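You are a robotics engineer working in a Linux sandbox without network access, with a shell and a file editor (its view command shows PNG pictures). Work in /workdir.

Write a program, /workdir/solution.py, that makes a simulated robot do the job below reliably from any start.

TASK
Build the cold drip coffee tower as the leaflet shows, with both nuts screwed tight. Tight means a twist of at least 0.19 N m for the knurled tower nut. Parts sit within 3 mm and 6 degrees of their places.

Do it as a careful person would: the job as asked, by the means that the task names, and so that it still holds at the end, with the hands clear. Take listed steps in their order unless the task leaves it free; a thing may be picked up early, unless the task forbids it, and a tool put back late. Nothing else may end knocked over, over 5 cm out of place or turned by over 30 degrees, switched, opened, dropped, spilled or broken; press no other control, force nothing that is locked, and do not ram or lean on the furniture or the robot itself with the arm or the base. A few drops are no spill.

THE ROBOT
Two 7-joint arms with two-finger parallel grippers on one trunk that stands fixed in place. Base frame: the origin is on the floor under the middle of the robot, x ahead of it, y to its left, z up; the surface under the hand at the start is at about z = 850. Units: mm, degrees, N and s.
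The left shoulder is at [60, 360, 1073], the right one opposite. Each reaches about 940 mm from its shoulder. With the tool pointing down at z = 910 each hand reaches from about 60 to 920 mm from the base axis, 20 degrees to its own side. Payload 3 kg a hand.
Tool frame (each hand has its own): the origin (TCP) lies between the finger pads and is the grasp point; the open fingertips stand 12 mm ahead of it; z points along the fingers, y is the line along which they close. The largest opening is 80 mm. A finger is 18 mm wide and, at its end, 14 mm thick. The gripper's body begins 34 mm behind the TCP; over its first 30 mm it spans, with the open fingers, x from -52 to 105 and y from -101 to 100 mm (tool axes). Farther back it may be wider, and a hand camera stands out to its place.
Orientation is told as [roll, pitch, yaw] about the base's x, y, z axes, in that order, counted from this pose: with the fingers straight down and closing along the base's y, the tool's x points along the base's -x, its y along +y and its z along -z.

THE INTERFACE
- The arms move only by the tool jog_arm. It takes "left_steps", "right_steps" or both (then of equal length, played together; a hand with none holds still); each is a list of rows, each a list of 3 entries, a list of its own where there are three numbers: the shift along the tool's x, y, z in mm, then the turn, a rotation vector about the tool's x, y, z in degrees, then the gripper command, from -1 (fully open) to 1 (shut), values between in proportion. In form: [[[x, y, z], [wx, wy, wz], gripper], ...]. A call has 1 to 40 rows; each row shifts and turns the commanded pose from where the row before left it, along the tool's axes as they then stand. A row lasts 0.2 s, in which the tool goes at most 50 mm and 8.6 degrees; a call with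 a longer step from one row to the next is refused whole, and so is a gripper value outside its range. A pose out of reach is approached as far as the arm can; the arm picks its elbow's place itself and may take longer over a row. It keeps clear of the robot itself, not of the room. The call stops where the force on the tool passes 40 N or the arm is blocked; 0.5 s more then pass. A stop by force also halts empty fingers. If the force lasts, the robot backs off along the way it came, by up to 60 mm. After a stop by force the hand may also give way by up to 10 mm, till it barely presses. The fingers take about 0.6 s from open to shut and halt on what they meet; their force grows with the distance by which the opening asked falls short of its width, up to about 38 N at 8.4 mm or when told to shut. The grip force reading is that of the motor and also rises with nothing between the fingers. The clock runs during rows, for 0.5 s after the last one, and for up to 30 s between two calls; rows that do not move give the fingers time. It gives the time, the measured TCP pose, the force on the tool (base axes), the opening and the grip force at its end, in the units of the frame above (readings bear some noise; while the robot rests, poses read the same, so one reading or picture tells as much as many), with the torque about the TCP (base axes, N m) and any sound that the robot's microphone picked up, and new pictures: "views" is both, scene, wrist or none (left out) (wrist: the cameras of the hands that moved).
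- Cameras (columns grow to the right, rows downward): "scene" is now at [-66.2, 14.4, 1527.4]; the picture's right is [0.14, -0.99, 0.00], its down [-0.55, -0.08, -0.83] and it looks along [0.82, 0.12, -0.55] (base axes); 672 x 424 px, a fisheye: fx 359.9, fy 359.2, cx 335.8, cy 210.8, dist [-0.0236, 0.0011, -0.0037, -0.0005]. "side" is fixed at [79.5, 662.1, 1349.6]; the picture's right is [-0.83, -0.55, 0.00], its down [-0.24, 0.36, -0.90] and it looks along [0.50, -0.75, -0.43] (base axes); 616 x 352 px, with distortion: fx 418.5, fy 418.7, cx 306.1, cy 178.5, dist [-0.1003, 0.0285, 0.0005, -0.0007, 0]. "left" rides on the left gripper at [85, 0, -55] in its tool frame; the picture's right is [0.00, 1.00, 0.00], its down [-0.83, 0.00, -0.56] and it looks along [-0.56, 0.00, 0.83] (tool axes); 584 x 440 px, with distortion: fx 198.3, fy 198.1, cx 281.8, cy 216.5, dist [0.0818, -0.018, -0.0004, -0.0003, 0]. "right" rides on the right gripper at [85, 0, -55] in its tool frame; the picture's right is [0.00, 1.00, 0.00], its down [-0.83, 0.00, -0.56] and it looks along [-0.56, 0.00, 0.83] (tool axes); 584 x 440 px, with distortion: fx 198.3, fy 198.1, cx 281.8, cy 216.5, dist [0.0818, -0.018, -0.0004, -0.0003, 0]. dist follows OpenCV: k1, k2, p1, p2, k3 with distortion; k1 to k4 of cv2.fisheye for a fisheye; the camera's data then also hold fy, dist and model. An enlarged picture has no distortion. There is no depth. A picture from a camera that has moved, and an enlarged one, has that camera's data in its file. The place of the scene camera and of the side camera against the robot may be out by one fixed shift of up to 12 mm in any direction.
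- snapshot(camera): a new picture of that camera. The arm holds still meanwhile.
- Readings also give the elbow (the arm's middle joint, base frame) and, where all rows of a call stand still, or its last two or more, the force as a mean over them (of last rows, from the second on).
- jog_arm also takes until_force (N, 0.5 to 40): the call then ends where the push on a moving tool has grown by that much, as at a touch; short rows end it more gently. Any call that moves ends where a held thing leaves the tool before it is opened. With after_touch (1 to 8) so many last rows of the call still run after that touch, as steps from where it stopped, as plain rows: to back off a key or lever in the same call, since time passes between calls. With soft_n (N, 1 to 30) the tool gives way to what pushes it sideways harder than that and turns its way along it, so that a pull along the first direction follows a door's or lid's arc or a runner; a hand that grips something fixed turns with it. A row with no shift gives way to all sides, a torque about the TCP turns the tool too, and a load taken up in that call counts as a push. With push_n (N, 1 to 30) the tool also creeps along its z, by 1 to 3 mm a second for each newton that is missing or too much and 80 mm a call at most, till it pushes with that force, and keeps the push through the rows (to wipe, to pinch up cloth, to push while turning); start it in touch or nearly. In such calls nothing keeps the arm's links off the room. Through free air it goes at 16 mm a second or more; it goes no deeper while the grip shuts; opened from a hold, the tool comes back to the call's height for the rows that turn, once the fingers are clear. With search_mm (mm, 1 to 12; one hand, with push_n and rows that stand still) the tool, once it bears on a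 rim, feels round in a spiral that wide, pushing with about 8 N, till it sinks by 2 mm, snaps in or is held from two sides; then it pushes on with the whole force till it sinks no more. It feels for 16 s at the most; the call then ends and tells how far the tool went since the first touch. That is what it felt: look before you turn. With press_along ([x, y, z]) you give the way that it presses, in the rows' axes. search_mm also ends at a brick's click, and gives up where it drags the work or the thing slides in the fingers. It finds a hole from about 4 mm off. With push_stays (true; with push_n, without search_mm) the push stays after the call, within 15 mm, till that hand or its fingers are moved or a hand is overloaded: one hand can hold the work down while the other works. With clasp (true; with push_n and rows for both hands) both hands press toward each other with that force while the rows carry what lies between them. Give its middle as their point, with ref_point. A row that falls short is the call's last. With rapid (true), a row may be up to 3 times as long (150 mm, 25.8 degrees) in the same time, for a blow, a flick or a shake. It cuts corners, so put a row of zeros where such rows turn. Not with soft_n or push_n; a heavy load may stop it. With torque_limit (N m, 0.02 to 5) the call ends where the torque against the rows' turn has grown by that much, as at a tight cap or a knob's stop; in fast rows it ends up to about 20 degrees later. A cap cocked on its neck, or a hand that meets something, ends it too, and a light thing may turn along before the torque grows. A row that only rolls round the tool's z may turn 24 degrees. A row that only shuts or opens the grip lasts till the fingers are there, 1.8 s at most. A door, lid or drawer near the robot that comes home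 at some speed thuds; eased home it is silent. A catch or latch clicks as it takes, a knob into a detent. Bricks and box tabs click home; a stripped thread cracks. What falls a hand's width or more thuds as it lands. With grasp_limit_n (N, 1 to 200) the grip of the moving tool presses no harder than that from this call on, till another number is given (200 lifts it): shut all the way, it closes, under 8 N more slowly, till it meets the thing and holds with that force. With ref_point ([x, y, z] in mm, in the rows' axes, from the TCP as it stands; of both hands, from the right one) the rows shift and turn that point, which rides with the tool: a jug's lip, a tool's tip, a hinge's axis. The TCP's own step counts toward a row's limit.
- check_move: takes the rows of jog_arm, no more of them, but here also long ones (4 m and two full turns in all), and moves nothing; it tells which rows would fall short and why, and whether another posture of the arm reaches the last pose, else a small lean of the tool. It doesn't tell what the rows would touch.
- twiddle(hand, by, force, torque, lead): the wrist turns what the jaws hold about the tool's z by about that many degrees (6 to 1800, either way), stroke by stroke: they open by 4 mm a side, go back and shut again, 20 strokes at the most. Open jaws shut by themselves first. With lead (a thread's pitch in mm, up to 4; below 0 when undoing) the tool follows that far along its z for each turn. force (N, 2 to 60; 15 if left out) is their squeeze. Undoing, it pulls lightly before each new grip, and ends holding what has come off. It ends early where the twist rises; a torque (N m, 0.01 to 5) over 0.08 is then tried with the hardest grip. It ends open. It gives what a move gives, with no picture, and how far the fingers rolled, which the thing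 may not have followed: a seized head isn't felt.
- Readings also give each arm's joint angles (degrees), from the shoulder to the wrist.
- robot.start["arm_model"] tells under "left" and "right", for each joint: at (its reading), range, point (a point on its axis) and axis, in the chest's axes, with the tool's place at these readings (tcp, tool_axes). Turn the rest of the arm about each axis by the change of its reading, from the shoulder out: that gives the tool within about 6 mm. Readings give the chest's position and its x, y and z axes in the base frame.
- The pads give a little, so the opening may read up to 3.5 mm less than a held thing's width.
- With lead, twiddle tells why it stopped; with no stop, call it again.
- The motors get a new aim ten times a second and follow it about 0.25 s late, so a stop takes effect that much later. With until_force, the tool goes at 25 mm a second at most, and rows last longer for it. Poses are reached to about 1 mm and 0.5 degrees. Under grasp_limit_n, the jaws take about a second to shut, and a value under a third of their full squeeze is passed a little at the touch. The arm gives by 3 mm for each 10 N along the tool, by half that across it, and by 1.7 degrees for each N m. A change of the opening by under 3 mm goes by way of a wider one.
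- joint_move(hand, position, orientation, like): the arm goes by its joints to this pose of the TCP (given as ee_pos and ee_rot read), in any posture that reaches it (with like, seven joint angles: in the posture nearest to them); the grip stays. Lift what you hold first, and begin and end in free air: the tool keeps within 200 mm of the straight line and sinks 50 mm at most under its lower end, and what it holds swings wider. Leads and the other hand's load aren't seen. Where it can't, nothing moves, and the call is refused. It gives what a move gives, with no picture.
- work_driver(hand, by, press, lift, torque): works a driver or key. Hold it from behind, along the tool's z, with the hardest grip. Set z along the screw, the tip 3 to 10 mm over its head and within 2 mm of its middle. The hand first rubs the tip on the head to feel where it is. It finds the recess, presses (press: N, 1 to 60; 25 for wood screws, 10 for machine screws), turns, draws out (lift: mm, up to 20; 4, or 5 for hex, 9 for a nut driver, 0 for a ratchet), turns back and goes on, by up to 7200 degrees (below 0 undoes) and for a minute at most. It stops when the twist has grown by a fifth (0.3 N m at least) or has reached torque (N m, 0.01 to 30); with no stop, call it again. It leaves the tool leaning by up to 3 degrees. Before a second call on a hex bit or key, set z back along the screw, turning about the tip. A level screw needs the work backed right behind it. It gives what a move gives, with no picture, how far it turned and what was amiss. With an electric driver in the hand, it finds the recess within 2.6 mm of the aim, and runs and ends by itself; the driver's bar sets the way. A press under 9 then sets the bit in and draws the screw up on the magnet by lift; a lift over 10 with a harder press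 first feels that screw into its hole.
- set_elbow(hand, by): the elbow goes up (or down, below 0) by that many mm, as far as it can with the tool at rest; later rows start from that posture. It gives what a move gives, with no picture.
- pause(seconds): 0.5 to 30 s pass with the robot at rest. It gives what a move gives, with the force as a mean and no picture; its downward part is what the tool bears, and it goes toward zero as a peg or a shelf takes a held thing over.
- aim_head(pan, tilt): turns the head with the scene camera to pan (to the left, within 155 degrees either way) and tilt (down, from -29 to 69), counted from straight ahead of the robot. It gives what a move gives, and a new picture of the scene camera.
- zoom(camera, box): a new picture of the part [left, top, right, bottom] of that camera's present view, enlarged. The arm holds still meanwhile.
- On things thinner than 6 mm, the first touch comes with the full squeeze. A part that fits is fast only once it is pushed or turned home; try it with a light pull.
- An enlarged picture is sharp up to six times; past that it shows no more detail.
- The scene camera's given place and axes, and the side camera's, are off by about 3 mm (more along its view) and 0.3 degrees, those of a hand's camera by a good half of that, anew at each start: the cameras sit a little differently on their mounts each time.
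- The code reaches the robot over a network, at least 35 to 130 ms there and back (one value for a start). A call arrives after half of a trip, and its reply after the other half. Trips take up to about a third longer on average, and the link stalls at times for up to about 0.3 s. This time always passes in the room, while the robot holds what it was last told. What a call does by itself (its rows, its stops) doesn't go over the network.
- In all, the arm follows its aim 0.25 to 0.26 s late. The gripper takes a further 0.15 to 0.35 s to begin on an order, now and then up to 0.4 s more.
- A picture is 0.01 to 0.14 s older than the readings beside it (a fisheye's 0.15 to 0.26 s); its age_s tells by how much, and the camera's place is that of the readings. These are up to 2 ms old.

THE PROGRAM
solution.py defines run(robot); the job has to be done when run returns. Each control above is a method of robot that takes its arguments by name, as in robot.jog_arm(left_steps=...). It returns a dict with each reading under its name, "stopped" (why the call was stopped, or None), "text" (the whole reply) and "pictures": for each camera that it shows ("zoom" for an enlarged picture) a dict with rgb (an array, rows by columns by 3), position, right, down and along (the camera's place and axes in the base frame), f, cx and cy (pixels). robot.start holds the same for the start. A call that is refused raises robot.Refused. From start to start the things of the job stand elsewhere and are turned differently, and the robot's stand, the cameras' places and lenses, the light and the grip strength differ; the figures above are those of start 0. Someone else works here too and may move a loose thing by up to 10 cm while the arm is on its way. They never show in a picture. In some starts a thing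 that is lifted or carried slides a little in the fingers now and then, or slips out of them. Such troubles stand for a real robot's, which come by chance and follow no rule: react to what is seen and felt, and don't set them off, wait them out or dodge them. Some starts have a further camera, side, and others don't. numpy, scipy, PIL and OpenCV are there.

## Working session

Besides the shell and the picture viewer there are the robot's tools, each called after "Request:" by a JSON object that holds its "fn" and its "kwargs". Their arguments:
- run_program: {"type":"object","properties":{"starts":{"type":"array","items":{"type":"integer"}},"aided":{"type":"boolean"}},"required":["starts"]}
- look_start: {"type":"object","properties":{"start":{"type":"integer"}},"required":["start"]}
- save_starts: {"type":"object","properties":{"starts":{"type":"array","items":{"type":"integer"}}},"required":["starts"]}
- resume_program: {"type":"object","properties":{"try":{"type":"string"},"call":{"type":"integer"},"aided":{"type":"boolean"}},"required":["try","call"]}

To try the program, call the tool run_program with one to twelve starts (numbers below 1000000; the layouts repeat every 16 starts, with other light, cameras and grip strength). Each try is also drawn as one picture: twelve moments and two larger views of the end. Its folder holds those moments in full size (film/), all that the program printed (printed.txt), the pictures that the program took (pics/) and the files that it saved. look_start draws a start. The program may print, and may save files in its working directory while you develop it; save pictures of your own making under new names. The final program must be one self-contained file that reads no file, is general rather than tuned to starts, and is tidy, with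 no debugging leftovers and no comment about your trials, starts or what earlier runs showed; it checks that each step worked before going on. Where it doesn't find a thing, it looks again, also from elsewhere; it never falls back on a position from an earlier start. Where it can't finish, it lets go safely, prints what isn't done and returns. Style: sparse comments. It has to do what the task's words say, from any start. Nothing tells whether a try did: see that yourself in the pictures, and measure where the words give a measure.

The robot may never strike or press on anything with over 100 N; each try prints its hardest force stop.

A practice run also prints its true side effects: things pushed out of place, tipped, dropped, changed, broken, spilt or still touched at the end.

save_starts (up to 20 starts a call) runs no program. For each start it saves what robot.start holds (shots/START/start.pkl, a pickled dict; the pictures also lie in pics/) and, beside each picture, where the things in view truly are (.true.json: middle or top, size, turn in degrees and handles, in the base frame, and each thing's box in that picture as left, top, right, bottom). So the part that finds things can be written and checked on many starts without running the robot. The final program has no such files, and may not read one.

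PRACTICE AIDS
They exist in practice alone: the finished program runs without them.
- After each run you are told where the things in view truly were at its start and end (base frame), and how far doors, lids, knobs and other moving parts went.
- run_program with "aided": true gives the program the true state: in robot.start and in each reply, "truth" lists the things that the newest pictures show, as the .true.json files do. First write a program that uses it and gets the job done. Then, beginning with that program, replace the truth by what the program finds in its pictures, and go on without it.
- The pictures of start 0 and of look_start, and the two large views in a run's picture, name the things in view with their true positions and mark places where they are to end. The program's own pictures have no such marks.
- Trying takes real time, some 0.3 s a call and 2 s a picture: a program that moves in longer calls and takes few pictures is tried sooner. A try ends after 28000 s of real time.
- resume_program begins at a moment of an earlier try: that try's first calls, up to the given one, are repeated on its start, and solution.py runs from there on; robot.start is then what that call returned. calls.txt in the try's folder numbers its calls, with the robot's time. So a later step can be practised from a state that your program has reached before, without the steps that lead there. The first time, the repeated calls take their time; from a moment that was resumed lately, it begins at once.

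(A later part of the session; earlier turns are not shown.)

```bash
cd /workdir && cat src/70_job.py
```

```text
# ---------------------------------------------------------------- the job

@dataclass(eq=False)
class Step:
    name: str
    support: str
    place: tuple  # in the support's frame
    depth: float
    falls: tuple = (0,)


THREAD, PITCH = 7.5, 1.25  # how far a nut runs down its rod, in all and in one turn
SEATED = 0.14  # N m that a nut stands only on its seat
TWISTS = (0.28,) * 4 + (0.25, 0.25, 0.22, 0.22, 0.2, 0.2)  # N m asked of it; a weak grip slips at the first ones
SPIRAL = np.sqrt(np.arange(1, 13))[:, None] * circle(21)[np.arange(12) * 8 % 21]
STEPS = (Step('carafe', 'base', (0, 0, DECK), 8),
         Step('funnel', 'carafe', (0, 0, 65), 7),
         *(Step('column', 'base', (x, 0, DECK), ROD_TOP - DECK, (0, 15, 35)) for x in (ROD_X, -ROD_X)),
         Step('dark shelf', 'base', (0, 0, DECK + 100), ROD_TOP - DECK - 100),
         Step('grounds glass', 'dark shelf', (0, 0, 0), 10),
         Step('filter', 'grounds glass', (0, 0, 14), 58, (21, 25, 29)),  # the fingers don't fit into the glass
         Step('spreader', 'grounds glass', (0, 0, 66), 6),
         *(Step('column', 'base', (x, 0, DECK + 110), ROD_TOP - DECK - 110, (0, 10)) for x in (ROD_X, -ROD_X)),
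         Step('pale shelf', 'base', (0, 0, DECK + 210), ROD_TOP - DECK - 210),
         *(Step('nut', 'base', (x, 0, DECK + 220 + THREAD), 6.5) for x in (ROD_X, -ROD_X)),
         Step('valve', 'pale shelf', (0, 0, -14.5), 24.5),
         Step('bung', 'valve', (0, 0, 34.5), 13.5),
         Step('tank', 'bung', (0, 0, 0), 13.5),
         Step('lid', 'tank', (0, 0, 85), 7))


def differs(A, B, shape, distance, angle):
    return norm(apply(A - B, shape.middle)) > distance or norm(rotvec(inv(A) @ B)) > angle


class Job:
    def __init__(self, robot):
        self.robot, readings = robot, dict(robot.start)
        self.arms = [Arm(robot, readings, side) for side in ('left', 'right')]
        self.parts, self.built, self.terrain, self.base = [], {}, None, None
        self.detours, self.tried, self.venture = 0, [], None

    def planner(self, parked=False, daring=0, without=()):
        return Planner(self.arms, [p for p in self.parts if p not in without], self.terrain, self.tried, parked, daring)

    def arm_near(self, point):
        return self.arms[int(point[1] < 0)]

    @property
    def carrier(self):
        return next((arm for arm in self.arms if arm.load), None)

    @property
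    def loose(self):
        return [p for p in self.parts if p.seat is None and p.kind.grips]

    @property
    def needed(self):
        return [KINDS[step.name] for step in STEPS if step not in self.built]

    @property
    def tower(self):
        return Shape(*(s for p in self.parts if p.seat is not None for s in p.kind.shape.placed(p.seat)))

    def set_tower(self, T):
        for part in self.parts:
            if part.seat is not None:
                part.pose = T @ part.seat

    def screens(self, part):
        return [(p.kind.shape, p.pose) for p in self.parts if p is not part and norm((p.middle - part.middle)[:2]) < 200]

    def park(self, arm):
        if np.abs(arm.joints - arm.home_joints).max() > 10:
            self.planner().travel(arm, arm.home, arm.home_joints)

    def take_over(self, arm):
        self.park(self.arms[arm is self.arms[0]])

    # ------------------------------------------------------------ looking round

    def survey(self, arm, attempt):
        """Top views of this arm's side of the counter, from other places at each attempt."""
        self.take_over(arm)
        views, offset = [], 45 * circle(5)[2 * attempt % 5] * (attempt > 0)
        for x, y, z, pitch in ((440, 400, 1250, 0), (440, 80, 1250, 0), (640, 230, 1215, 4)):
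            planner, y = self.planner(), (y + offset[1]) * arm.outward
            goals = np.array([shift(x + offset[0] - back, y, z + back / 2) @ turn(pitch * Y) @ DOWN for back in (0, 60, 140)])
            index, q = arm.chain.postures(goals, (0,))
            for i in np.flatnonzero(planner.clearance(arm, q) > 30)[:1]:
                planner.travel(arm, goals[index[i]], q[i])
                tiles = [view for near, far in ((260, 600), (590, 1100)) for side in range(-560, 560, 280)
                         if abs(side + 140 - y) < 400
                         for view in arm.look(corners((near, side - 5, COUNTER), (far, side + 285, COUNTER)))]
                views.append(top_view(tiles, COUNTER))
        return views

    def calibrate(self, arm, earlier):
        """Finds how the camera sits on the hand, from pictures of the base taken from several sides."""
        self.take_over(arm)
        planner, views = self.planner(), []
        for goal, joints in planner.vantages(arm, self.base.pose[:3, 3], 430, 6, 1):
            try:
                planner.travel(arm, goal, joints)
            except Blocked:
                continue
            views += arm.look(apply(self.base.pose, corners((-100, -65, 0), (100, 65, 60))))
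            if len(views) in (1, 5):
                views += arm.look(apply(self.base.pose, corners((-75, -20, 150), (75, 20, ROD_TOP + 10))))
        if len(views) < 4:
            raise Trouble('the base cannot be seen from enough sides')
        twist, spread = np.zeros(12), np.array([2, 2, 2, 0.2, 0.2, 0.2, 4, 4, 3, 0.05, 0.05, 2])
        for reach in (3, 2.5, 2, 1.2, 0.7, 0.4, 0.25, 0.2, 0.2):
            mount, T = nudged(arm.mount, arm.mount, twist[:6]), nudged(self.base.pose, self.base.pose, twist[6:])
            for view in views:
                view.camera = view.tool @ mount
            lines = outlines(BASE, T, views, 4)
            twist += pull(lines, [np.dstack([-o.flow(o.view.camera), o.flow(T)]) for o in lines], reach, spread, twist)
        if edge_match(BASE, T, views) < 0.45:
            raise Trouble('the base is not where it was first seen')
        for view in earlier:
            view.camera = view.tool @ mount @ inv(view.tool @ arm.mount) @ view.camera
        arm.mount, self.base.pose = mount, T
        return views

    def prepare(self, attempt):
        for arm in self.arms:
            arm.rise(max(1, 1240 - arm.tool[2, 3]))
        surveys = [self.survey(arm, attempt) for arm in self.arms]
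        for arm, views in zip(self.arms, surveys):
            arm.cast = counter_cast(views)
            for view in views:
                view.cast = arm.cast
        views = sum(surveys, [])
        found = candidates(KINDS['base'], views, ground_grid(*WORK_AREA, COUNTER), 4)
        if not found:
            raise Trouble('the base is not in sight')
        self.base = Part(KINDS['base'], max(found, key=lambda fit: fit[0])[1], np.eye(4))
        self.parts = [self.base]
        close = sum((self.calibrate(arm, earlier) for arm, earlier in zip(self.arms[::-1], surveys[::-1])), [])
        self.base.pose = max(self.base.pose, self.base.pose @ turn(180 * Z), key=lambda T: name_plate_shows(T, views + close))
        ground = ground_grid(*WORK_AREA, self.base.pose[2, 3])
        self.parts += identify([KINDS['holder'], *self.needed], views, [ground], self.parts, [(BASE, self.base.pose)])
        self.terrain = Terrain(views, ground, self.parts)
        self.check_fallen(self.loose)

    def look_round(self, arm, point, distance, count, *patches):
        """Pictures of each patch of spots, from several sides."""
        self.take_over(arm)
        planner, views = self.planner(), []
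        for goal, joints in planner.vantages(arm, point, distance, count, 0.3):
            with suppress(Blocked):
                planner.travel(arm, goal, joints)
                views += [view for spots in patches for view in arm.look(spots)]
        return views

    def search_near(self, arm, part):
        """Looks for a part around where it was; it is forgotten if it isn't there."""
        point = np.r_[part.middle[:2], self.terrain.level]
        self.parts = [p for p in self.parts if p is not part]
        if part.middle[2] < point[2]:
            self.search_sink()
        elif views := self.look_round(arm, point, 340, 3, point + corners((-150, -150, 0), (150, 150, 40))):
            ground = ground_grid(point - 190, point + 190, point[2])
            self.parts += identify([part.kind], views, [ground], self.parts, self.screens(part))

    def search_sink(self):
        point = self.terrain.sink - BOWL_DEPTH * Z
        patches = [point + 85 * spot + corners((-105, -105, 0), (105, 105, 30)) for spot in (X + Y, X - Y, Y - X, -X - Y, 0)]
        if views := self.look_round(self.arm_near(point), point, 450, 3, *patches):
            missing = list((Counter(self.needed) - Counter(p.kind for p in self.loose)).elements())
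            self.parts += identify(missing, views, [ground_grid(point - 190, point + 190, point[2])], self.parts, least=0.36)

    def search_tower(self, arm, step):
        """Looks for a missing part on its seat and on the rest of the tower."""
        part = Part(KINDS[step.name], self.seats(step)[0].pose)
        self.parts.append(part)
        foot, top = self.base.pose[:3, 3], max(ROD_TOP, part.skin[:, 2].max() - self.terrain.level)
        spots = apply(self.base.pose, corners((-100, -70, 0), (100, 70, top)))
        views = self.look_round(arm, foot + 0.6 * top * Z, 0.4 * top + 190, 4, spots)
        if self.refit_tower(arm, views) and self.inspect(arm, step, part, views):
            return self.accept(step, part)
        self.parts.remove(part)
        floors = [ground_grid(foot - 130, foot + 130, foot[2] + height) for height in np.arange(DECK, top, 16)]
        self.parts += [p for p in identify([part.kind], views, floors, self.parts, self.screens(part))
                       if (np.abs(apply(inv(self.base.pose), p.middle)[:2]) < (95, 60)).all()]

    def find_tower(self, arm):
        """Looks for the tower around where it was."""
        was, tower, point = self.base.pose, self.tower, self.base.pose[:3, 3]
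        views = self.look_round(arm, point, tower.height + 240, 3, point + corners((-190, -190, 0), (190, 190, 150)))
        ground = ground_grid(point - 240, point + 240, point[2])
        rots = [turn(spin * Z) @ pose(rot=was[:3, :3]) for spin in range(-90, 90, 6)]
        seen = sightings(BASE, rots, tone_map(views, ['black', 'walnut', 'beech'], ground + DECK * Z), ground, 3)
        guesses = [was] + [T for poses in seen for T in poses[:3]]
        guesses = [seek(tower, T, views, (12, 12, 0.3, FIXED, FIXED, 7), blurs=(7, 5, 3), tries=1200)[0] for T in guesses]
        score, T = settle(tower, [was] + guesses, views, (3, 3, 0.5, 0.08, 0.08, 2))
        if score < 0.15:
            raise Trouble('the tower is not in sight')
        self.set_tower(T)

    def count(self, kind):
        return sum(p.kind is kind for p in self.loose)

    def search_all(self, attempt):
        views = sum((self.survey(arm, attempt + 1) for arm in self.arms), [])
        earlier, fixed = self.loose, [p for p in self.parts if p not in self.loose]
        self.parts = fixed + identify(self.needed, views, [self.terrain.ground], fixed, [(self.tower, self.base.pose)])
        for part in earlier:  # the tower may hide it now
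            if self.count(part.kind) < self.needed.count(part.kind) and possible(part, self.parts, 0):
                self.parts.append(part)
        self.check_fallen([p for p in self.loose if p not in earlier])

    def find(self, kind, attempt):
        """Gives whether a loose part of that kind is known, after a search if need be."""
        if self.count(kind) < (self.needed.count(kind) if attempt < 2 else 1) and not self.carrier:
            self.search_all(attempt)
        if not self.count(kind):
            self.search_sink()
        return self.count(kind) > 0

    def check_fallen(self, parts):
        """Takes a closer look at what seems, from afar, to lie on its side or its head."""
        for part in parts:
            if 60 < lean(part.pose) < (120 if part.kind.reversible else 181):
                self.search_near(self.arm_near(part.middle), part)

    # ------------------------------------------------------------ taking a part

    def seats(self, step):
        support = next(p for p in self.parts if p.seat is not None and p.kind.name == step.support)
        T = pose(apply(support.pose, step.place), self.base.pose[:3, :3])
        return [Target(T, step.depth, fall, support, cost=(fall - step.falls[0]) / 5) for fall in step.falls]

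    def rests(self, part, shunned=()):
        """Places to put a part down, to take it again in a better way or with the other hand."""
        shape = part.kind.shape
        tilts = {53: 0, 66: 4, 131: 25} if shape is VALVE else {0: 0, 90: 25} if shape.height > 45 else {0: 0, 30: 5}
        if shape in (FUNNEL, SPREADER, LID):
            tilts[45] = 8

        def stretch(points):
            far = np.max([norm((points - arm.chain.points[1])[..., :2]) for arm in self.arms], 0)
            near = sum(np.maximum(300 - norm(points - other.middle), 0) for other in shunned)
            return (np.maximum(np.abs(far - 650) - 60, 0) / 35) ** 2 + near / 8

        spots = self.terrain.free_spots(min(shape.radius, 35), [p for p in self.parts if p is not part], stretch, 4)
        return [Target(pose(spot), tilt=side, cost=cost + more + 24 + 15 * self.detours)
                for spot, more in spots for tilt, cost in tilts.items() for side in {tilt, -tilt}]

    def targets(self, step, part):
        if part.kind.name == step.name:
            return [*self.seats(step), *self.rests(part), Target(None, tilt=0, cost=55 + 10 * self.detours)]
        return self.rests(part, [p for p in self.loose if p.kind.name == step.name])

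    def observe(self, arm, part, views):
        """Adds a close picture of the part to the views and fits it anew. Gives whether it is still there."""
        def odds(fit):
            off_floor = np.abs(apply(fit[1], shape.skin)[:, 2].min() - floors).min()
            support = np.concatenate([[0]] + [line.support(0.1) for line in outlines(shape, fit[1], views, 2, screens)])
            return support.sum() / np.sqrt(len(support)) * (1 + 0.03 * (fit[1][2, 2] - np.clip(off_floor, 1.5, 6)))

        kind, shape = part.kind, part.kind.shape
        views += arm.look_at(part.middle, shape.size + 12)
        guesses, floors, screens = [part.pose], self.terrain.floors(part), self.screens(part)
        if lean(part.pose) > 3:
            guesses += [about(part.middle, turn(10 * part.pose[:3, :3] @ axis)) @ part.pose for axis in circle(4)]
        fits = [fit_loose(kind, guesses, views, floors, screens, 2)]
        if 180 in kind.leans and (lean(part.pose) > 60 or self.tried and len(views) > 1):
            fits.append(fit_loose(kind, [fits[0][1] @ shape.flip], views, floors, screens, 2))
        score, T = max(fits, key=odds)
        if edge_match(shape, T, views[-1:], screens) / kind.usual + min(score, 0.55) < 1.1:
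            return False
        part.pose = T
        return True

    def find_grip(self, parts, targets, darings, without=()):
        """The best grip; the worse it is, the longer the search goes on."""
< truncated lines 279-346 >
...wer, screens = self.tower, [(arm.load.kind.shape, arm.tool @ arm.hold)] if arm.load else []
        T = polish(tower, self.base.pose, views, (1.5, 1.5, 0.3, 0.05, 0.05, 1), None, screens, (2, 1.2, 0.7, 0.4, 0.2))
        if found := edge_match(tower, T, views, screens, 0.5, 0.01) > 0.36:
            self.set_tower(T)
        return found

    def refit_hold(self, arm, views):
        """Measures how the part sits between the pads, where it can only slide and swivel."""
        kind, frame, T = arm.load.kind, arm.tool @ shift(z=3), arm.tool @ arm.hold
        spin = 1 if kind.period else 0.15
        kept = polish(kind.shape, T, views, (0.5, 0.15, 0.5, 0.3, 0.7, spin), frame, (), (0.8, 0.4, 0.2, 0.1))
        spread = (4, 0.2, 4, 0.4, 7, 2 * spin)
        slid = polish(kind.shape, seek(kind.shape, T, views, spread, frame, tries=1500)[0], views, spread, frame, (),
                      (0.8, 0.4, 0.2, 0.1))
        guesses = [(1, kept), (0.83, slid)]
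        if self.tried and 180 in kind.leans:  # after a fall it may have been taken by the wrong end
            guesses.append((0.7, polish(kind.shape, kept @ kind.shape.flip, views, (1, 0.2, 1, 0.4, 2, spin), frame)))
        arm.hold = inv(arm.tool) @ max(guesses, key=lambda g: g[0] * edge_match(kind.shape, g[1], views, slack=0.15))[1]

    def hand_over(self, arm, step):
        """Passes the part to the other hand, which takes it from its top."""
        part, other = arm.load, self.arms[arm is self.arms[0]]
        self.refit_hold(arm, arm.look_at(apply(arm.tool @ arm.hold, part.kind.shape.middle), part.kind.shape.size + 12))
        self.detours += 1
        tool, joints, grip = self.planner(parked=True).meeting(arm, other, self.targets(step, part))
        self.planner().travel(arm, tool, joints)
        part.pose = arm.tool @ arm.hold
        self.planner().travel(other, part.pose @ grip.grasp @ shift(z=-STAND_OFF), grip.joints)
        try:
            other.grip(grip.opening)
            other.glide(part.pose @ grip.grasp)
            if other.take(grip):
                self.release(arm, 10)
        finally:
            idle = other if arm.load else arm
            idle.glide(idle.aim @ shift(z=-STAND_OFF))
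            self.park(idle)

    def carry(self, step):
        """Brings the part over its seat, or else over a free spot. Gives the arm, that target and the tool's pose at it."""
        part, shape = self.carrier.load, self.carrier.load.kind.shape
        for _ in range(5):
            arm, planner, stood = self.carrier, self.planner(daring=5), self.base.pose
            held, found = arm.hold, planner.best_release(arm, arm.width + 1, self.targets(step, part))
            if not found:
                raise Trouble(f'there is no way to put the {part.kind.name} down')
            target, tool, joints = found
            if target.pose is None:
                self.hand_over(arm, step)
                continue
            self.venture = arm, tool
            planner.travel(arm, shift(z=planner.entry(target)) @ tool, joints)
            self.refit_hold(arm, arm.look_at(apply(arm.tool @ arm.hold, shape.middle), shape.size + 12))
            if target.tilt is None and not self.refit_tower(arm, arm.look(self.base.skin)):
                self.find_tower(arm)
                if differs(stood, self.base.pose, BASE, 3, 3):
                    continue
                planner.travel(arm, shift(z=planner.entry(target)) @ tool, joints)
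            if not differs(held, arm.hold, shape, 2.5, 4):
                return arm, target, tool
        raise Trouble(f'the {part.kind.name} does not stay put in the fingers')

    def seated_tool(self, arm, target):
        """The tool pose nearest to the present one that seats the held part."""
        now = arm.tool @ arm.hold
        rot = align(now[:3, 2], target.pose[:3, 2]) @ now
        if period := arm.load.kind.period:
            miss = wrap(heading(target.pose[:3, 0]) - heading(rot[:3, 0]), period)
            rot = turn(miss * (abs(miss) < 12) * target.pose[:3, 2]) @ rot
        return pose(target.pose[:3, 3], rot[:3, :3]) @ inv(arm.hold)

    def line_up(self, arm, step):
        """Measures the held part against the tower from just above. Gives the tool's pose with the part seated."""
        shape = arm.load.kind.shape
        for _ in range(3):
            hover = shift(z=step.depth + 9) @ self.seated_tool(arm, self.seats(step)[0])
            if arm.tool[2, 3] > hover[2, 3] + 12:
                arm.reach(shift(z=arm.tool[2, 3] - hover[2, 3]) @ hover)
                if arm.move((hover, 40), until_force=5):
                    raise Trouble(f'something is in the way of the {step.name}')
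            else:
                arm.reach(hover)
            mouth = self.seats(step)[0].pose[:3, 3] + step.depth * Z
            views = arm.look(self.base.skin) + arm.look_at(mouth + 8 * Z, shape.radius + 14)
            self.refit_hold(arm, views + (arm.look(apply(arm.tool @ arm.hold, shape.skin)) if shape.height > 40 else []))
            if lean(arm.tool @ arm.hold) > 20:
                raise Trouble(f'the {step.name} has turned in the fingers')
            self.refit_tower(arm, views)
            goal = self.seated_tool(arm, self.seats(step)[0])
            if norm((goal - hover)[:2, 3]) < 2.5:
                break
        return goal

    def insert(self, arm, step, fall):
        """Lowers the held part onto its seat. If it meets the rim it is rubbed round on it, or else dabbed."""
        depth, bottom = step.depth, fall - 1.5 * (step.name == 'nut')
        for attempt in range(4):
            goal = centre = self.line_up(arm, step)
            arm.call('pause', arm.aim, seconds=0.5)
            free = arm.support
            entered = arm.lower(goal, depth + np.array([2, -0.5, -2, -4]), free)
            heights = arm.tool[2, 3] - goal[2, 3] + np.array([2.5] * (attempt % 2) + [-1.1, -2.5])
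            for offset in (0.45 + 0.2 * (attempt // 2)) * SPIRAL:
                if entered:
                    break
                goal = pose(offset) @ centre
                entered = arm.lower(goal, heights, free)
            if entered:
                stride = 16 if step.name == 'column' else 6
                arm.lower(goal, [*np.arange(depth - 9, bottom + 3, -stride), bottom + 2, bottom], free + 2)
            left = arm.tool[2, 3] - goal[2, 3]
            if left < fall + np.clip(depth / 18 + attempt, 2.5, depth - 2.5):
                return
            arm.glide(shift(z=max(1, depth + 6 - left)) @ arm.aim)
        raise Trouble(f'the {step.name} does not go onto its seat')

    def release(self, arm, room):
        arm.load.pose, arm.load = arm.tool @ arm.hold, None
        arm.grip(arm.width + room)

    def inspect(self, arm, step, part, views):
        """Whether the part sits where it belongs. If it is seen to sit otherwise, that pose is kept."""
        shape, seat, screens = part.kind.shape, self.seats(step)[0].pose, self.screens(part)
        body = VALVE_BODY if shape is VALVE else shape
        seated = polish(body, seat, views, (0.7, 0.7, 0.3, 0.1, 0.1, FIXED), None, screens, (1, 0.6, 0.3, 0.2))
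        loose = settle(body, [seated, shift(z=4) @ seated], views, (1.5, 1.5, 2, 4, 4, FIXED), screens)[1]
        fit, rival = (edge_match(body, T, views, screens) / part.kind.usual for T in (seated, loose))
        if rival > max(1.2 * fit, 0.7) and differs(seated, loose, body, 2.5, 5):
            part.pose = loose
            return False
        if fit < 0.6:
            return False
        if shape is VALVE:
            spun, clarity = find_knob(seated, views, screens)
            if clarity > 0.1:
                part.pose = spun
            return clarity > 0.1 and not differs(seat, spun, shape, 3, 3.5)
        part.pose = seated
        return True

    def put_down(self, arm, tool):
        above = arm.aim
        arm.move((shift(z=8) @ tool, 40), (shift(z=-5) @ tool, 1), until_force=3)
        self.release(arm, 20)
        arm.rise(above[2, 3] - arm.tool[2, 3])
        self.detours += 1

    def fit_in(self, step):
        """One go at a step."""
        if not self.carrier:
            if not self.pick(grip := self.choose_grip(step)):
                return
            grip.arm.rise(self.planner().lift(grip.part))
        part, (arm, target, tool) = self.carrier.load, self.carry(step)
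        if target.tilt is not None:
            return self.put_down(arm, tool)
        above = arm.tool[2, 3]
        try:
            self.insert(arm, step, target.fall)
            self.release(arm, 10)
            arm.rise(35)
            if step.name == 'nut':  # it is checked by feel as it is screwed down
                return self.accept(step, part)
            views = arm.look(self.base.skin) + arm.look_at(part.middle, part.kind.shape.size + 15)
        finally:
            arm.rise(max(15, above - arm.tool[2, 3]))
        self.refit_tower(arm, views)
        if self.tried or self.detours or not self.inspect(arm, step, part, views[-1:]):
            spots = part.middle + (part.kind.shape.size + 10) * corners(-np.ones(3), np.ones(3))
            views = self.look_round(arm, part.middle, self.planner().top - part.middle[2] + 170, 3, spots)
            if not self.inspect(arm, step, part, views):
                return
        self.accept(step, part)

    def accept(self, step, part):
        part.seat, self.built[step] = inv(self.base.pose) @ part.pose, part

    # ------------------------------------------------------------ screwing a nut down

    def stroke(self, grip, twist, sweep=STROKE):
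        """Turns the nut a little with the hardest grip. Gives whether it stood that twist."""
        first, last = (grip.part.pose @ turn(side * sweep / 2 * Z) @ grip.grasp for side in (1, -1))
        grip.arm.move((first, 10))
        grip.arm.reach(first)
        grip.arm.grip(0)
        stopped = grip.arm.move((last, 10), torque_limit=twist - min(0, grip.arm.twist + 0.02))
        grip.arm.grip(40)
        return 'torque' in str(stopped)

    def run_down(self, grip, left):
        """Turns the nut on, of which so many turns are left. Gives by how many, and the reason if it was stopped."""
        arm = grip.arm
        if lean(grip.grasp) < 179:
            return STROKE / 360, self.stroke(grip, 0.22)
        turns = left - 1.5 if left > 2 else max(left, 0) + 1.5  # the seat is only felt in a call that begins loose
        reply = arm.call('twiddle', hand=arm.side, by=360 * turns, force=15, torque=TWISTS[0], lead=PITCH)
        arm.swing(pose(arm.tool[:3, 3], (grip.part.pose @ grip.grasp)[:3, :3]), grip.joints)
        return max(abs(reply['fingers rolled']) / 360, 0.5), reply['stopped']

    def screw(self, step):
        """Runs the nut down its rod until the twist says that it is tight."""
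        nut = self.built[step]
        turns = first = max(0, step.place[2] - nut.seat[2, 3]) / PITCH
        nut.pose = shift(z=-PITCH * turns) @ self.seats(step)[0].pose
        grip = self.planner(parked=True).turning_grip(nut)
        arm, twists, seated = grip.arm, list(TWISTS), False
        self.take_over(arm)
        self.venture = arm, nut.pose @ grip.grasp
        self.planner().travel(arm, shift(z=32) @ nut.pose @ grip.grasp, grip.joints)
        arm.grip(40)
        try:
            while twists and turns < 3 * THREAD / PITCH:
                nut.seat = shift(z=-min(THREAD, PITCH * turns)) @ pose(step.place)
                self.set_tower(self.base.pose)
                self.refit_tower(arm, arm.look(self.base.skin))
                arm.glide(pose(apply(nut.pose, grip.grasp[:3, 3]), arm.aim[:3, :3]))
                if turns == first and not arm.feels(grip.width):
                    arm.lost, nut.seat = self.built.pop(step), None
                    raise Trouble('the nut is not on its rod')
                if not seated and turns >= THREAD / PITCH:
                    seated = self.stroke(grip, SEATED)
                sweep = STROKE - 15 * (len(twists) % 4)  # so that the pads meet the knurl differently each time
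                if seated and self.stroke(grip, twists.pop(0), sweep):
                    return
                if not seated:
                    more, seated = self.run_down(grip, THREAD / PITCH - turns)
                    turns += more
                    if 'rose to the torque' in str(seated):
                        return
            raise Trouble('the nut does not come tight')
        finally:
            arm.grip(40)
            arm.rise(45)

    # ------------------------------------------------------------ the whole

    def recover(self, step):
        """Looks for a part that has slipped out of the fingers."""
        for arm in self.arms:
            if part := arm.lost:
                arm.lost, count = None, len(self.parts)
                by_tower = norm((part.middle - self.base.middle)[:2]) < 170 and part.kind.name == step.name
                arm.grip(min(part.kind.grips[0][0], 30))
                if by_tower:
                    arm.rise(max(15, self.planner().top + 60 - arm.tool[2, 3]))
                    self.parts.remove(part)
                    self.search_tower(arm, step)
                if not by_tower or len(self.parts) < count:
                    self.search_near(arm, part)

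    def work_on(self, step):
        self.detours, self.tried = 0, []
        for attempt in range(14):
            self.venture = None
            try:
                self.recover(step)
                if step not in self.built and self.find(KINDS[step.name], attempt):
                    self.fit_in(step)
                if step in self.built:
                    return self.screw(step) if step.name == 'nut' else None
            except Trouble as trouble:
                print(f'{trouble}; trying again')
                self.tried += [self.venture] if self.venture else []
        raise Trouble(f'the {step.name} could not be built in')

    def build(self):
        for attempt in range(4):
            try:
                self.prepare(attempt)
                break
            except Trouble as trouble:
                print(f'{trouble}; looking again')
        else:
            raise Trouble('the base could not be found')
        for step in STEPS[len(self.built):]:
            self.work_on(step)

    def let_go(self):
        for arm in self.arms:
            with suppress(Trouble):
                if arm.load and (found := (planner := self.planner()).best_release(arm, arm.width + 1, self.rests(arm.load))):
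                    target, tool, joints = found
                    planner.travel(arm, shift(z=planner.entry(target)) @ tool, joints)
                    self.put_down(arm, tool)
                self.park(arm)


def run(robot):
    job = Job(robot)
    try:
        job.build()
    except (Trouble, robot.Refused) as trouble:
        print(f'Stopped: {trouble}. Not built in:', ', '.join(step.name for step in STEPS if step not in job.built))
    job.let_go()
```

```bash
cd /workdir && sed -n 226,300p src/70_job.py; cat src/50_arm.py
```

```text
                self.search_near(self.arm_near(part.middle), part)

    # ------------------------------------------------------------ taking a part

    def seats(self, step):
        support = next(p for p in self.parts if p.seat is not None and p.kind.name == step.support)
        T = pose(apply(support.pose, step.place), self.base.pose[:3, :3])
        return [Target(T, step.depth, fall, support, cost=(fall - step.falls[0]) / 5) for fall in step.falls]

    def rests(self, part, shunned=()):
        """Places to put a part down, to take it again in a better way or with the other hand."""
        shape = part.kind.shape
        tilts = {53: 0, 66: 4, 131: 25} if shape is VALVE else {0: 0, 90: 25} if shape.height > 45 else {0: 0, 30: 5}
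        if shape in (FUNNEL, SPREADER, LID):
            tilts[45] = 8

        def stretch(points):
            far = np.max([norm((points - arm.chain.points[1])[..., :2]) for arm in self.arms], 0)
            near = sum(np.maximum(300 - norm(points - other.middle), 0) for other in shunned)
            return (np.maximum(np.abs(far - 650) - 60, 0) / 35) ** 2 + near / 8

        spots = self.terrain.free_spots(min(shape.radius, 35), [p for p in self.parts if p is not part], stretch, 4)
        return [Target(pose(spot), tilt=side, cost=cost + more + 24 + 15 * self.detours)
                for spot, more in spots for tilt, cost in tilts.items() for side in {tilt, -tilt}]

    def targets(self, step, part):
        if part.kind.name == step.name:
            return [*self.seats(step), *self.rests(part), Target(None, tilt=0, cost=55 + 10 * self.detours)]
        return self.rests(part, [p for p in self.loose if p.kind.name == step.name])

    def observe(self, arm, part, views):
        """Adds a close picture of the part to the views and fits it anew. Gives whether it is still there."""
        def odds(fit):
            off_floor = np.abs(apply(fit[1], shape.skin)[:, 2].min() - floors).min()
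            support = np.concatenate([[0]] + [line.support(0.1) for line in outlines(shape, fit[1], views, 2, screens)])
            return support.sum() / np.sqrt(len(support)) * (1 + 0.03 * (fit[1][2, 2] - np.clip(off_floor, 1.5, 6)))

        kind, shape = part.kind, part.kind.shape
        views += arm.look_at(part.middle, shape.size + 12)
        guesses, floors, screens = [part.pose], self.terrain.floors(part), self.screens(part)
        if lean(part.pose) > 3:
            guesses += [about(part.middle, turn(10 * part.pose[:3, :3] @ axis)) @ part.pose for axis in circle(4)]
        fits = [fit_loose(kind, guesses, views, floors, screens, 2)]
        if 180 in kind.leans and (lean(part.pose) > 60 or self.tried and len(views) > 1):
            fits.append(fit_loose(kind, [fits[0][1] @ shape.flip], views, floors, screens, 2))
        score, T = max(fits, key=odds)
        if edge_match(shape, T, views[-1:], screens) / kind.usual + min(score, 0.55) < 1.1:
            return False
        part.pose = T
        return True

    def find_grip(self, parts, targets, darings, without=()):
        """The best grip; the worse it is, the longer the search goes on."""
        best = np.inf, None
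        for daring, offsets in itertools.product(darings, ((0, 0), (5, 10), (10, 5))):
            if best[0] > 25 + 7 * daring:
                found = self.planner(True, daring, without).best_grip(parts, targets, offsets)
                best = min(best, found, key=lambda choice: choice[0])
        return best[1]

    def choose_grip(self, step):
        """A grip on the step's part, or else on a part that has to make way for the hand."""
        for part in self.loose:
            if part.kind.reversible and part.pose[:3, 2] @ (Z - X / 4) < 0:
                part.pose = part.pose @ part.kind.shape.flip
        parts = [p for p in self.loose if p.kind.name == step.name]
        targets = self.targets(step, parts[0])
        if grip := self.find_grip(parts, targets, (0, 5)):
            return grip
        others = sorted(set(self.loose) - set(parts), key=lambda p: norm(p.middle - parts[0].middle) - p.kind.shape.height)
        for count, other in enumerate(others[:4], 1):
            if (self.find_grip(parts, targets, (5,), others[:count])
                    and (grip := self.find_grip([other], self.targets(step, other), (0, 5)))):
                return grip
        if grip := self.find_grip(parts, targets, (10, 14)):
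# ---------------------------------------------------------------- one arm

class Arm:
    def __init__(self, robot, readings, side):
        self.robot, self.readings, self.side = robot, readings, side
        self.chain, self.lens = Chain(robot.start, side), robot.start['pictures'][side]
        self.outward = -self.chain.inward
        self.mount, self.cast = CAMERA_MOUNT, (0, 0)
        self.opening, self.aim = 80, self.tool
        self.load = self.hold = None  # the part in the hand, and its pose in the tool frame
        self.lost = None
        self.home = shift(360, 480 * self.outward, 1290) @ DOWN
        self.home_joints = self.chain.postures(self.home[None], (0,))[1][0]

    @property
    def tool(self):
        angles = self.readings[self.side + '_ee_rot']
        return pose(self.readings[self.side + '_ee_pos'], Rotation.from_euler('xyz', angles, True).as_matrix()) @ DOWN

    @property
    def joints(self):
        return np.array(self.readings[self.side + '_joint angles'])

    @property
    def width(self):
        return self.readings[self.side + '_width']

    @property
    def support(self):
        """The upward force on the tool."""
        return self.readings[self.side + '_ft_force'][2]

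    @property
    def twist(self):
        """The torque on the tool about the vertical."""
        return self.readings[self.side + '_ft_torque'][2]

    def call(self, control, aim=None, **arguments):
        reply = getattr(self.robot, control)(**arguments)
        self.readings.update(reply)
        self.aim = self.tool if aim is None or reply['stopped'] or norm((aim - self.tool)[:3, 3]) > 4 else aim
        if self.load and self.opening == 0 and (self.width < 4 or 'left the tool' in str(reply['stopped'])):
            self.load.pose = self.tool @ self.hold
            self.lost, self.load = self.load, None
            raise Trouble(f'the {self.lost.kind.name} slipped out of the fingers')
        return reply

    def move(self, *legs, **options):
        """Goes straight to each (pose, mm per row) in turn. Gives the reason if it was stopped."""
        poses = [self.aim]
        for goal, stride in legs:
            start = poses[-1]
            count = 1 + int(max(norm(goal[:3, 3] - start[:3, 3]) / stride, norm(rotvec(inv(start) @ goal)) / 6))
            poses += [blend(start, goal, (i + 1) / count) for i in range(count)]
        steps = [inv(a) @ b for a, b in itertools.pairwise(poses)]
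        rows = [[step[:3, 3].round(4).tolist(), rotvec(step).round(4).tolist(), 1 - self.opening / 40] for step in steps]
        for i in range(0, len(rows), 40):
            reply = self.call('jog_arm', poses[:i + 41][-1], **{self.side + '_steps': rows[i:i + 40]}, **options)
            if reply['stopped']:
                break
        return reply['stopped']

    def reach(self, goal):
        """A short move that ends more exactly than rows do."""
        now = self.joints[None]
        self.swing(goal, self.chain.solve(now, self.chain.forward(now)[0] @ inv(self.tool) @ goal)[0][0], 0)

    def glide(self, goal):
        """Keeps to the straight line more closely than rows do."""
        start, count = self.aim, 1 + int(norm((goal - self.aim)[:3, 3]) / 18)
        for i in range(count):
            self.reach(blend(start, goal, (i + 1) / count))

    def lower(self, goal, heights, free):
        """Steps down to these heights over the goal. Gives whether nothing came in the way."""
        for height in heights:
            self.reach(shift(z=height) @ goal)
            if self.support - free + 3 * (self.tool[2, 3] - goal[2, 3] - height) > 5 and self.support - free > 1.5:
                return False
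        return True

    def rise(self, height):
        self.move((shift(z=min(height, 12)) @ self.aim, 6), (shift(z=height) @ self.aim, 22))

    def wipe(self, way):
        """Presses lightly on what is under the fingertips, draws it along and lifts off."""
        start, end = self.aim, pose(way) @ self.aim
        self.move(*[(start, 1)] * 6, (end, 3), *[(end, 1)] * 3, push_n=4, press_along=(-start[2, :3]).tolist())
        self.rise(start[2, 3] + 50 - self.tool[2, 3])

    def grip(self, opening):
        self.opening = float(np.clip(opening, 0, 80))
        self.move((self.aim, 1))

    def take(self, grip):
        """Shuts the fingers, which centres the part between them. Gives whether it is there."""
        self.grip(0)
        if not -4 < self.width - grip.width < 2:
            self.grip(grip.opening)
            return False
        hold = inv(self.tool) @ grip.part.pose
        pinch = apply(hold, apply(grip.grasp, 3 * Z))
        self.load, self.hold = grip.part, shift(y=-pinch[1]) @ about(pinch, align(hold[:3, 2], hold[:3, 2] * (1, 0, 1))) @ hold
        return True

    def feels(self, width):
        """Whether something of that width is between the fingers."""
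        opening = self.opening
        self.grip(0)
        found = abs(self.width - width) < 3
        self.grip(opening)
        return found

    def swing(self, goal, joints, splits=2):
        angles = Rotation.from_matrix((goal @ DOWN)[:3, :3]).as_euler('xyz', True)
        try:
            stopped = self.call('joint_move', goal, hand=self.side, position=goal[:3, 3].tolist(),
                                orientation=angles.tolist(), like=joints.tolist())['stopped']
        except self.robot.Refused as refusal:
            if not splits:
                raise Blocked(f'the {self.side} arm cannot go there: {refusal}') from None
            halfway = (self.joints + joints) / 2
            self.swing(self.chain.forward(halfway[None])[0][0], halfway, splits - 1)
            return self.swing(goal, joints, splits - 1)
        if stopped:
            raise Trouble(f'the {self.side} arm was stopped: {stopped}')

    def look(self, points):
        """A list with an enlarged picture of the points; empty if they are out of view."""
        lens, camera = self.lens, self.tool @ self.mount
        ahead = apply(inv(camera), points)
        xy = ahead[:, :2] / np.maximum(ahead[:, 2:], 1)
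        xy /= np.maximum(1, norm(xy)[:, None] / 1.7)
        r2 = norm(xy)[:, None] ** 2
        uv = xy * (1 + lens['dist'][0] * r2 + lens['dist'][1] * r2 ** 2) * lens['f'] + (lens['cx'], lens['cy'])
        size = np.array(lens['rgb'].shape[1::-1])
        low, high = np.clip([uv.min(0), uv.max(0)], 0, size)
        if (high - low).min() < 10:
            return []
        pad = np.maximum(size / 6 - (high - low), 0) / 2
        box = np.clip([low - pad, high + pad], 0, size).ravel()
        picture = self.robot.zoom(camera=self.side, box=box.tolist())['pictures']['zoom']
        return [View(picture['rgb'], camera, picture['f'], (picture['cx'], picture['cy']), self.tool, self.width, self.cast)]

    def look_at(self, point, radius):
        return self.look(point + radius * np.vstack([circle(8), Z, -Z, circle(8)[:, [0, 2, 1]], circle(8)[:, [2, 0, 1]]]))
```

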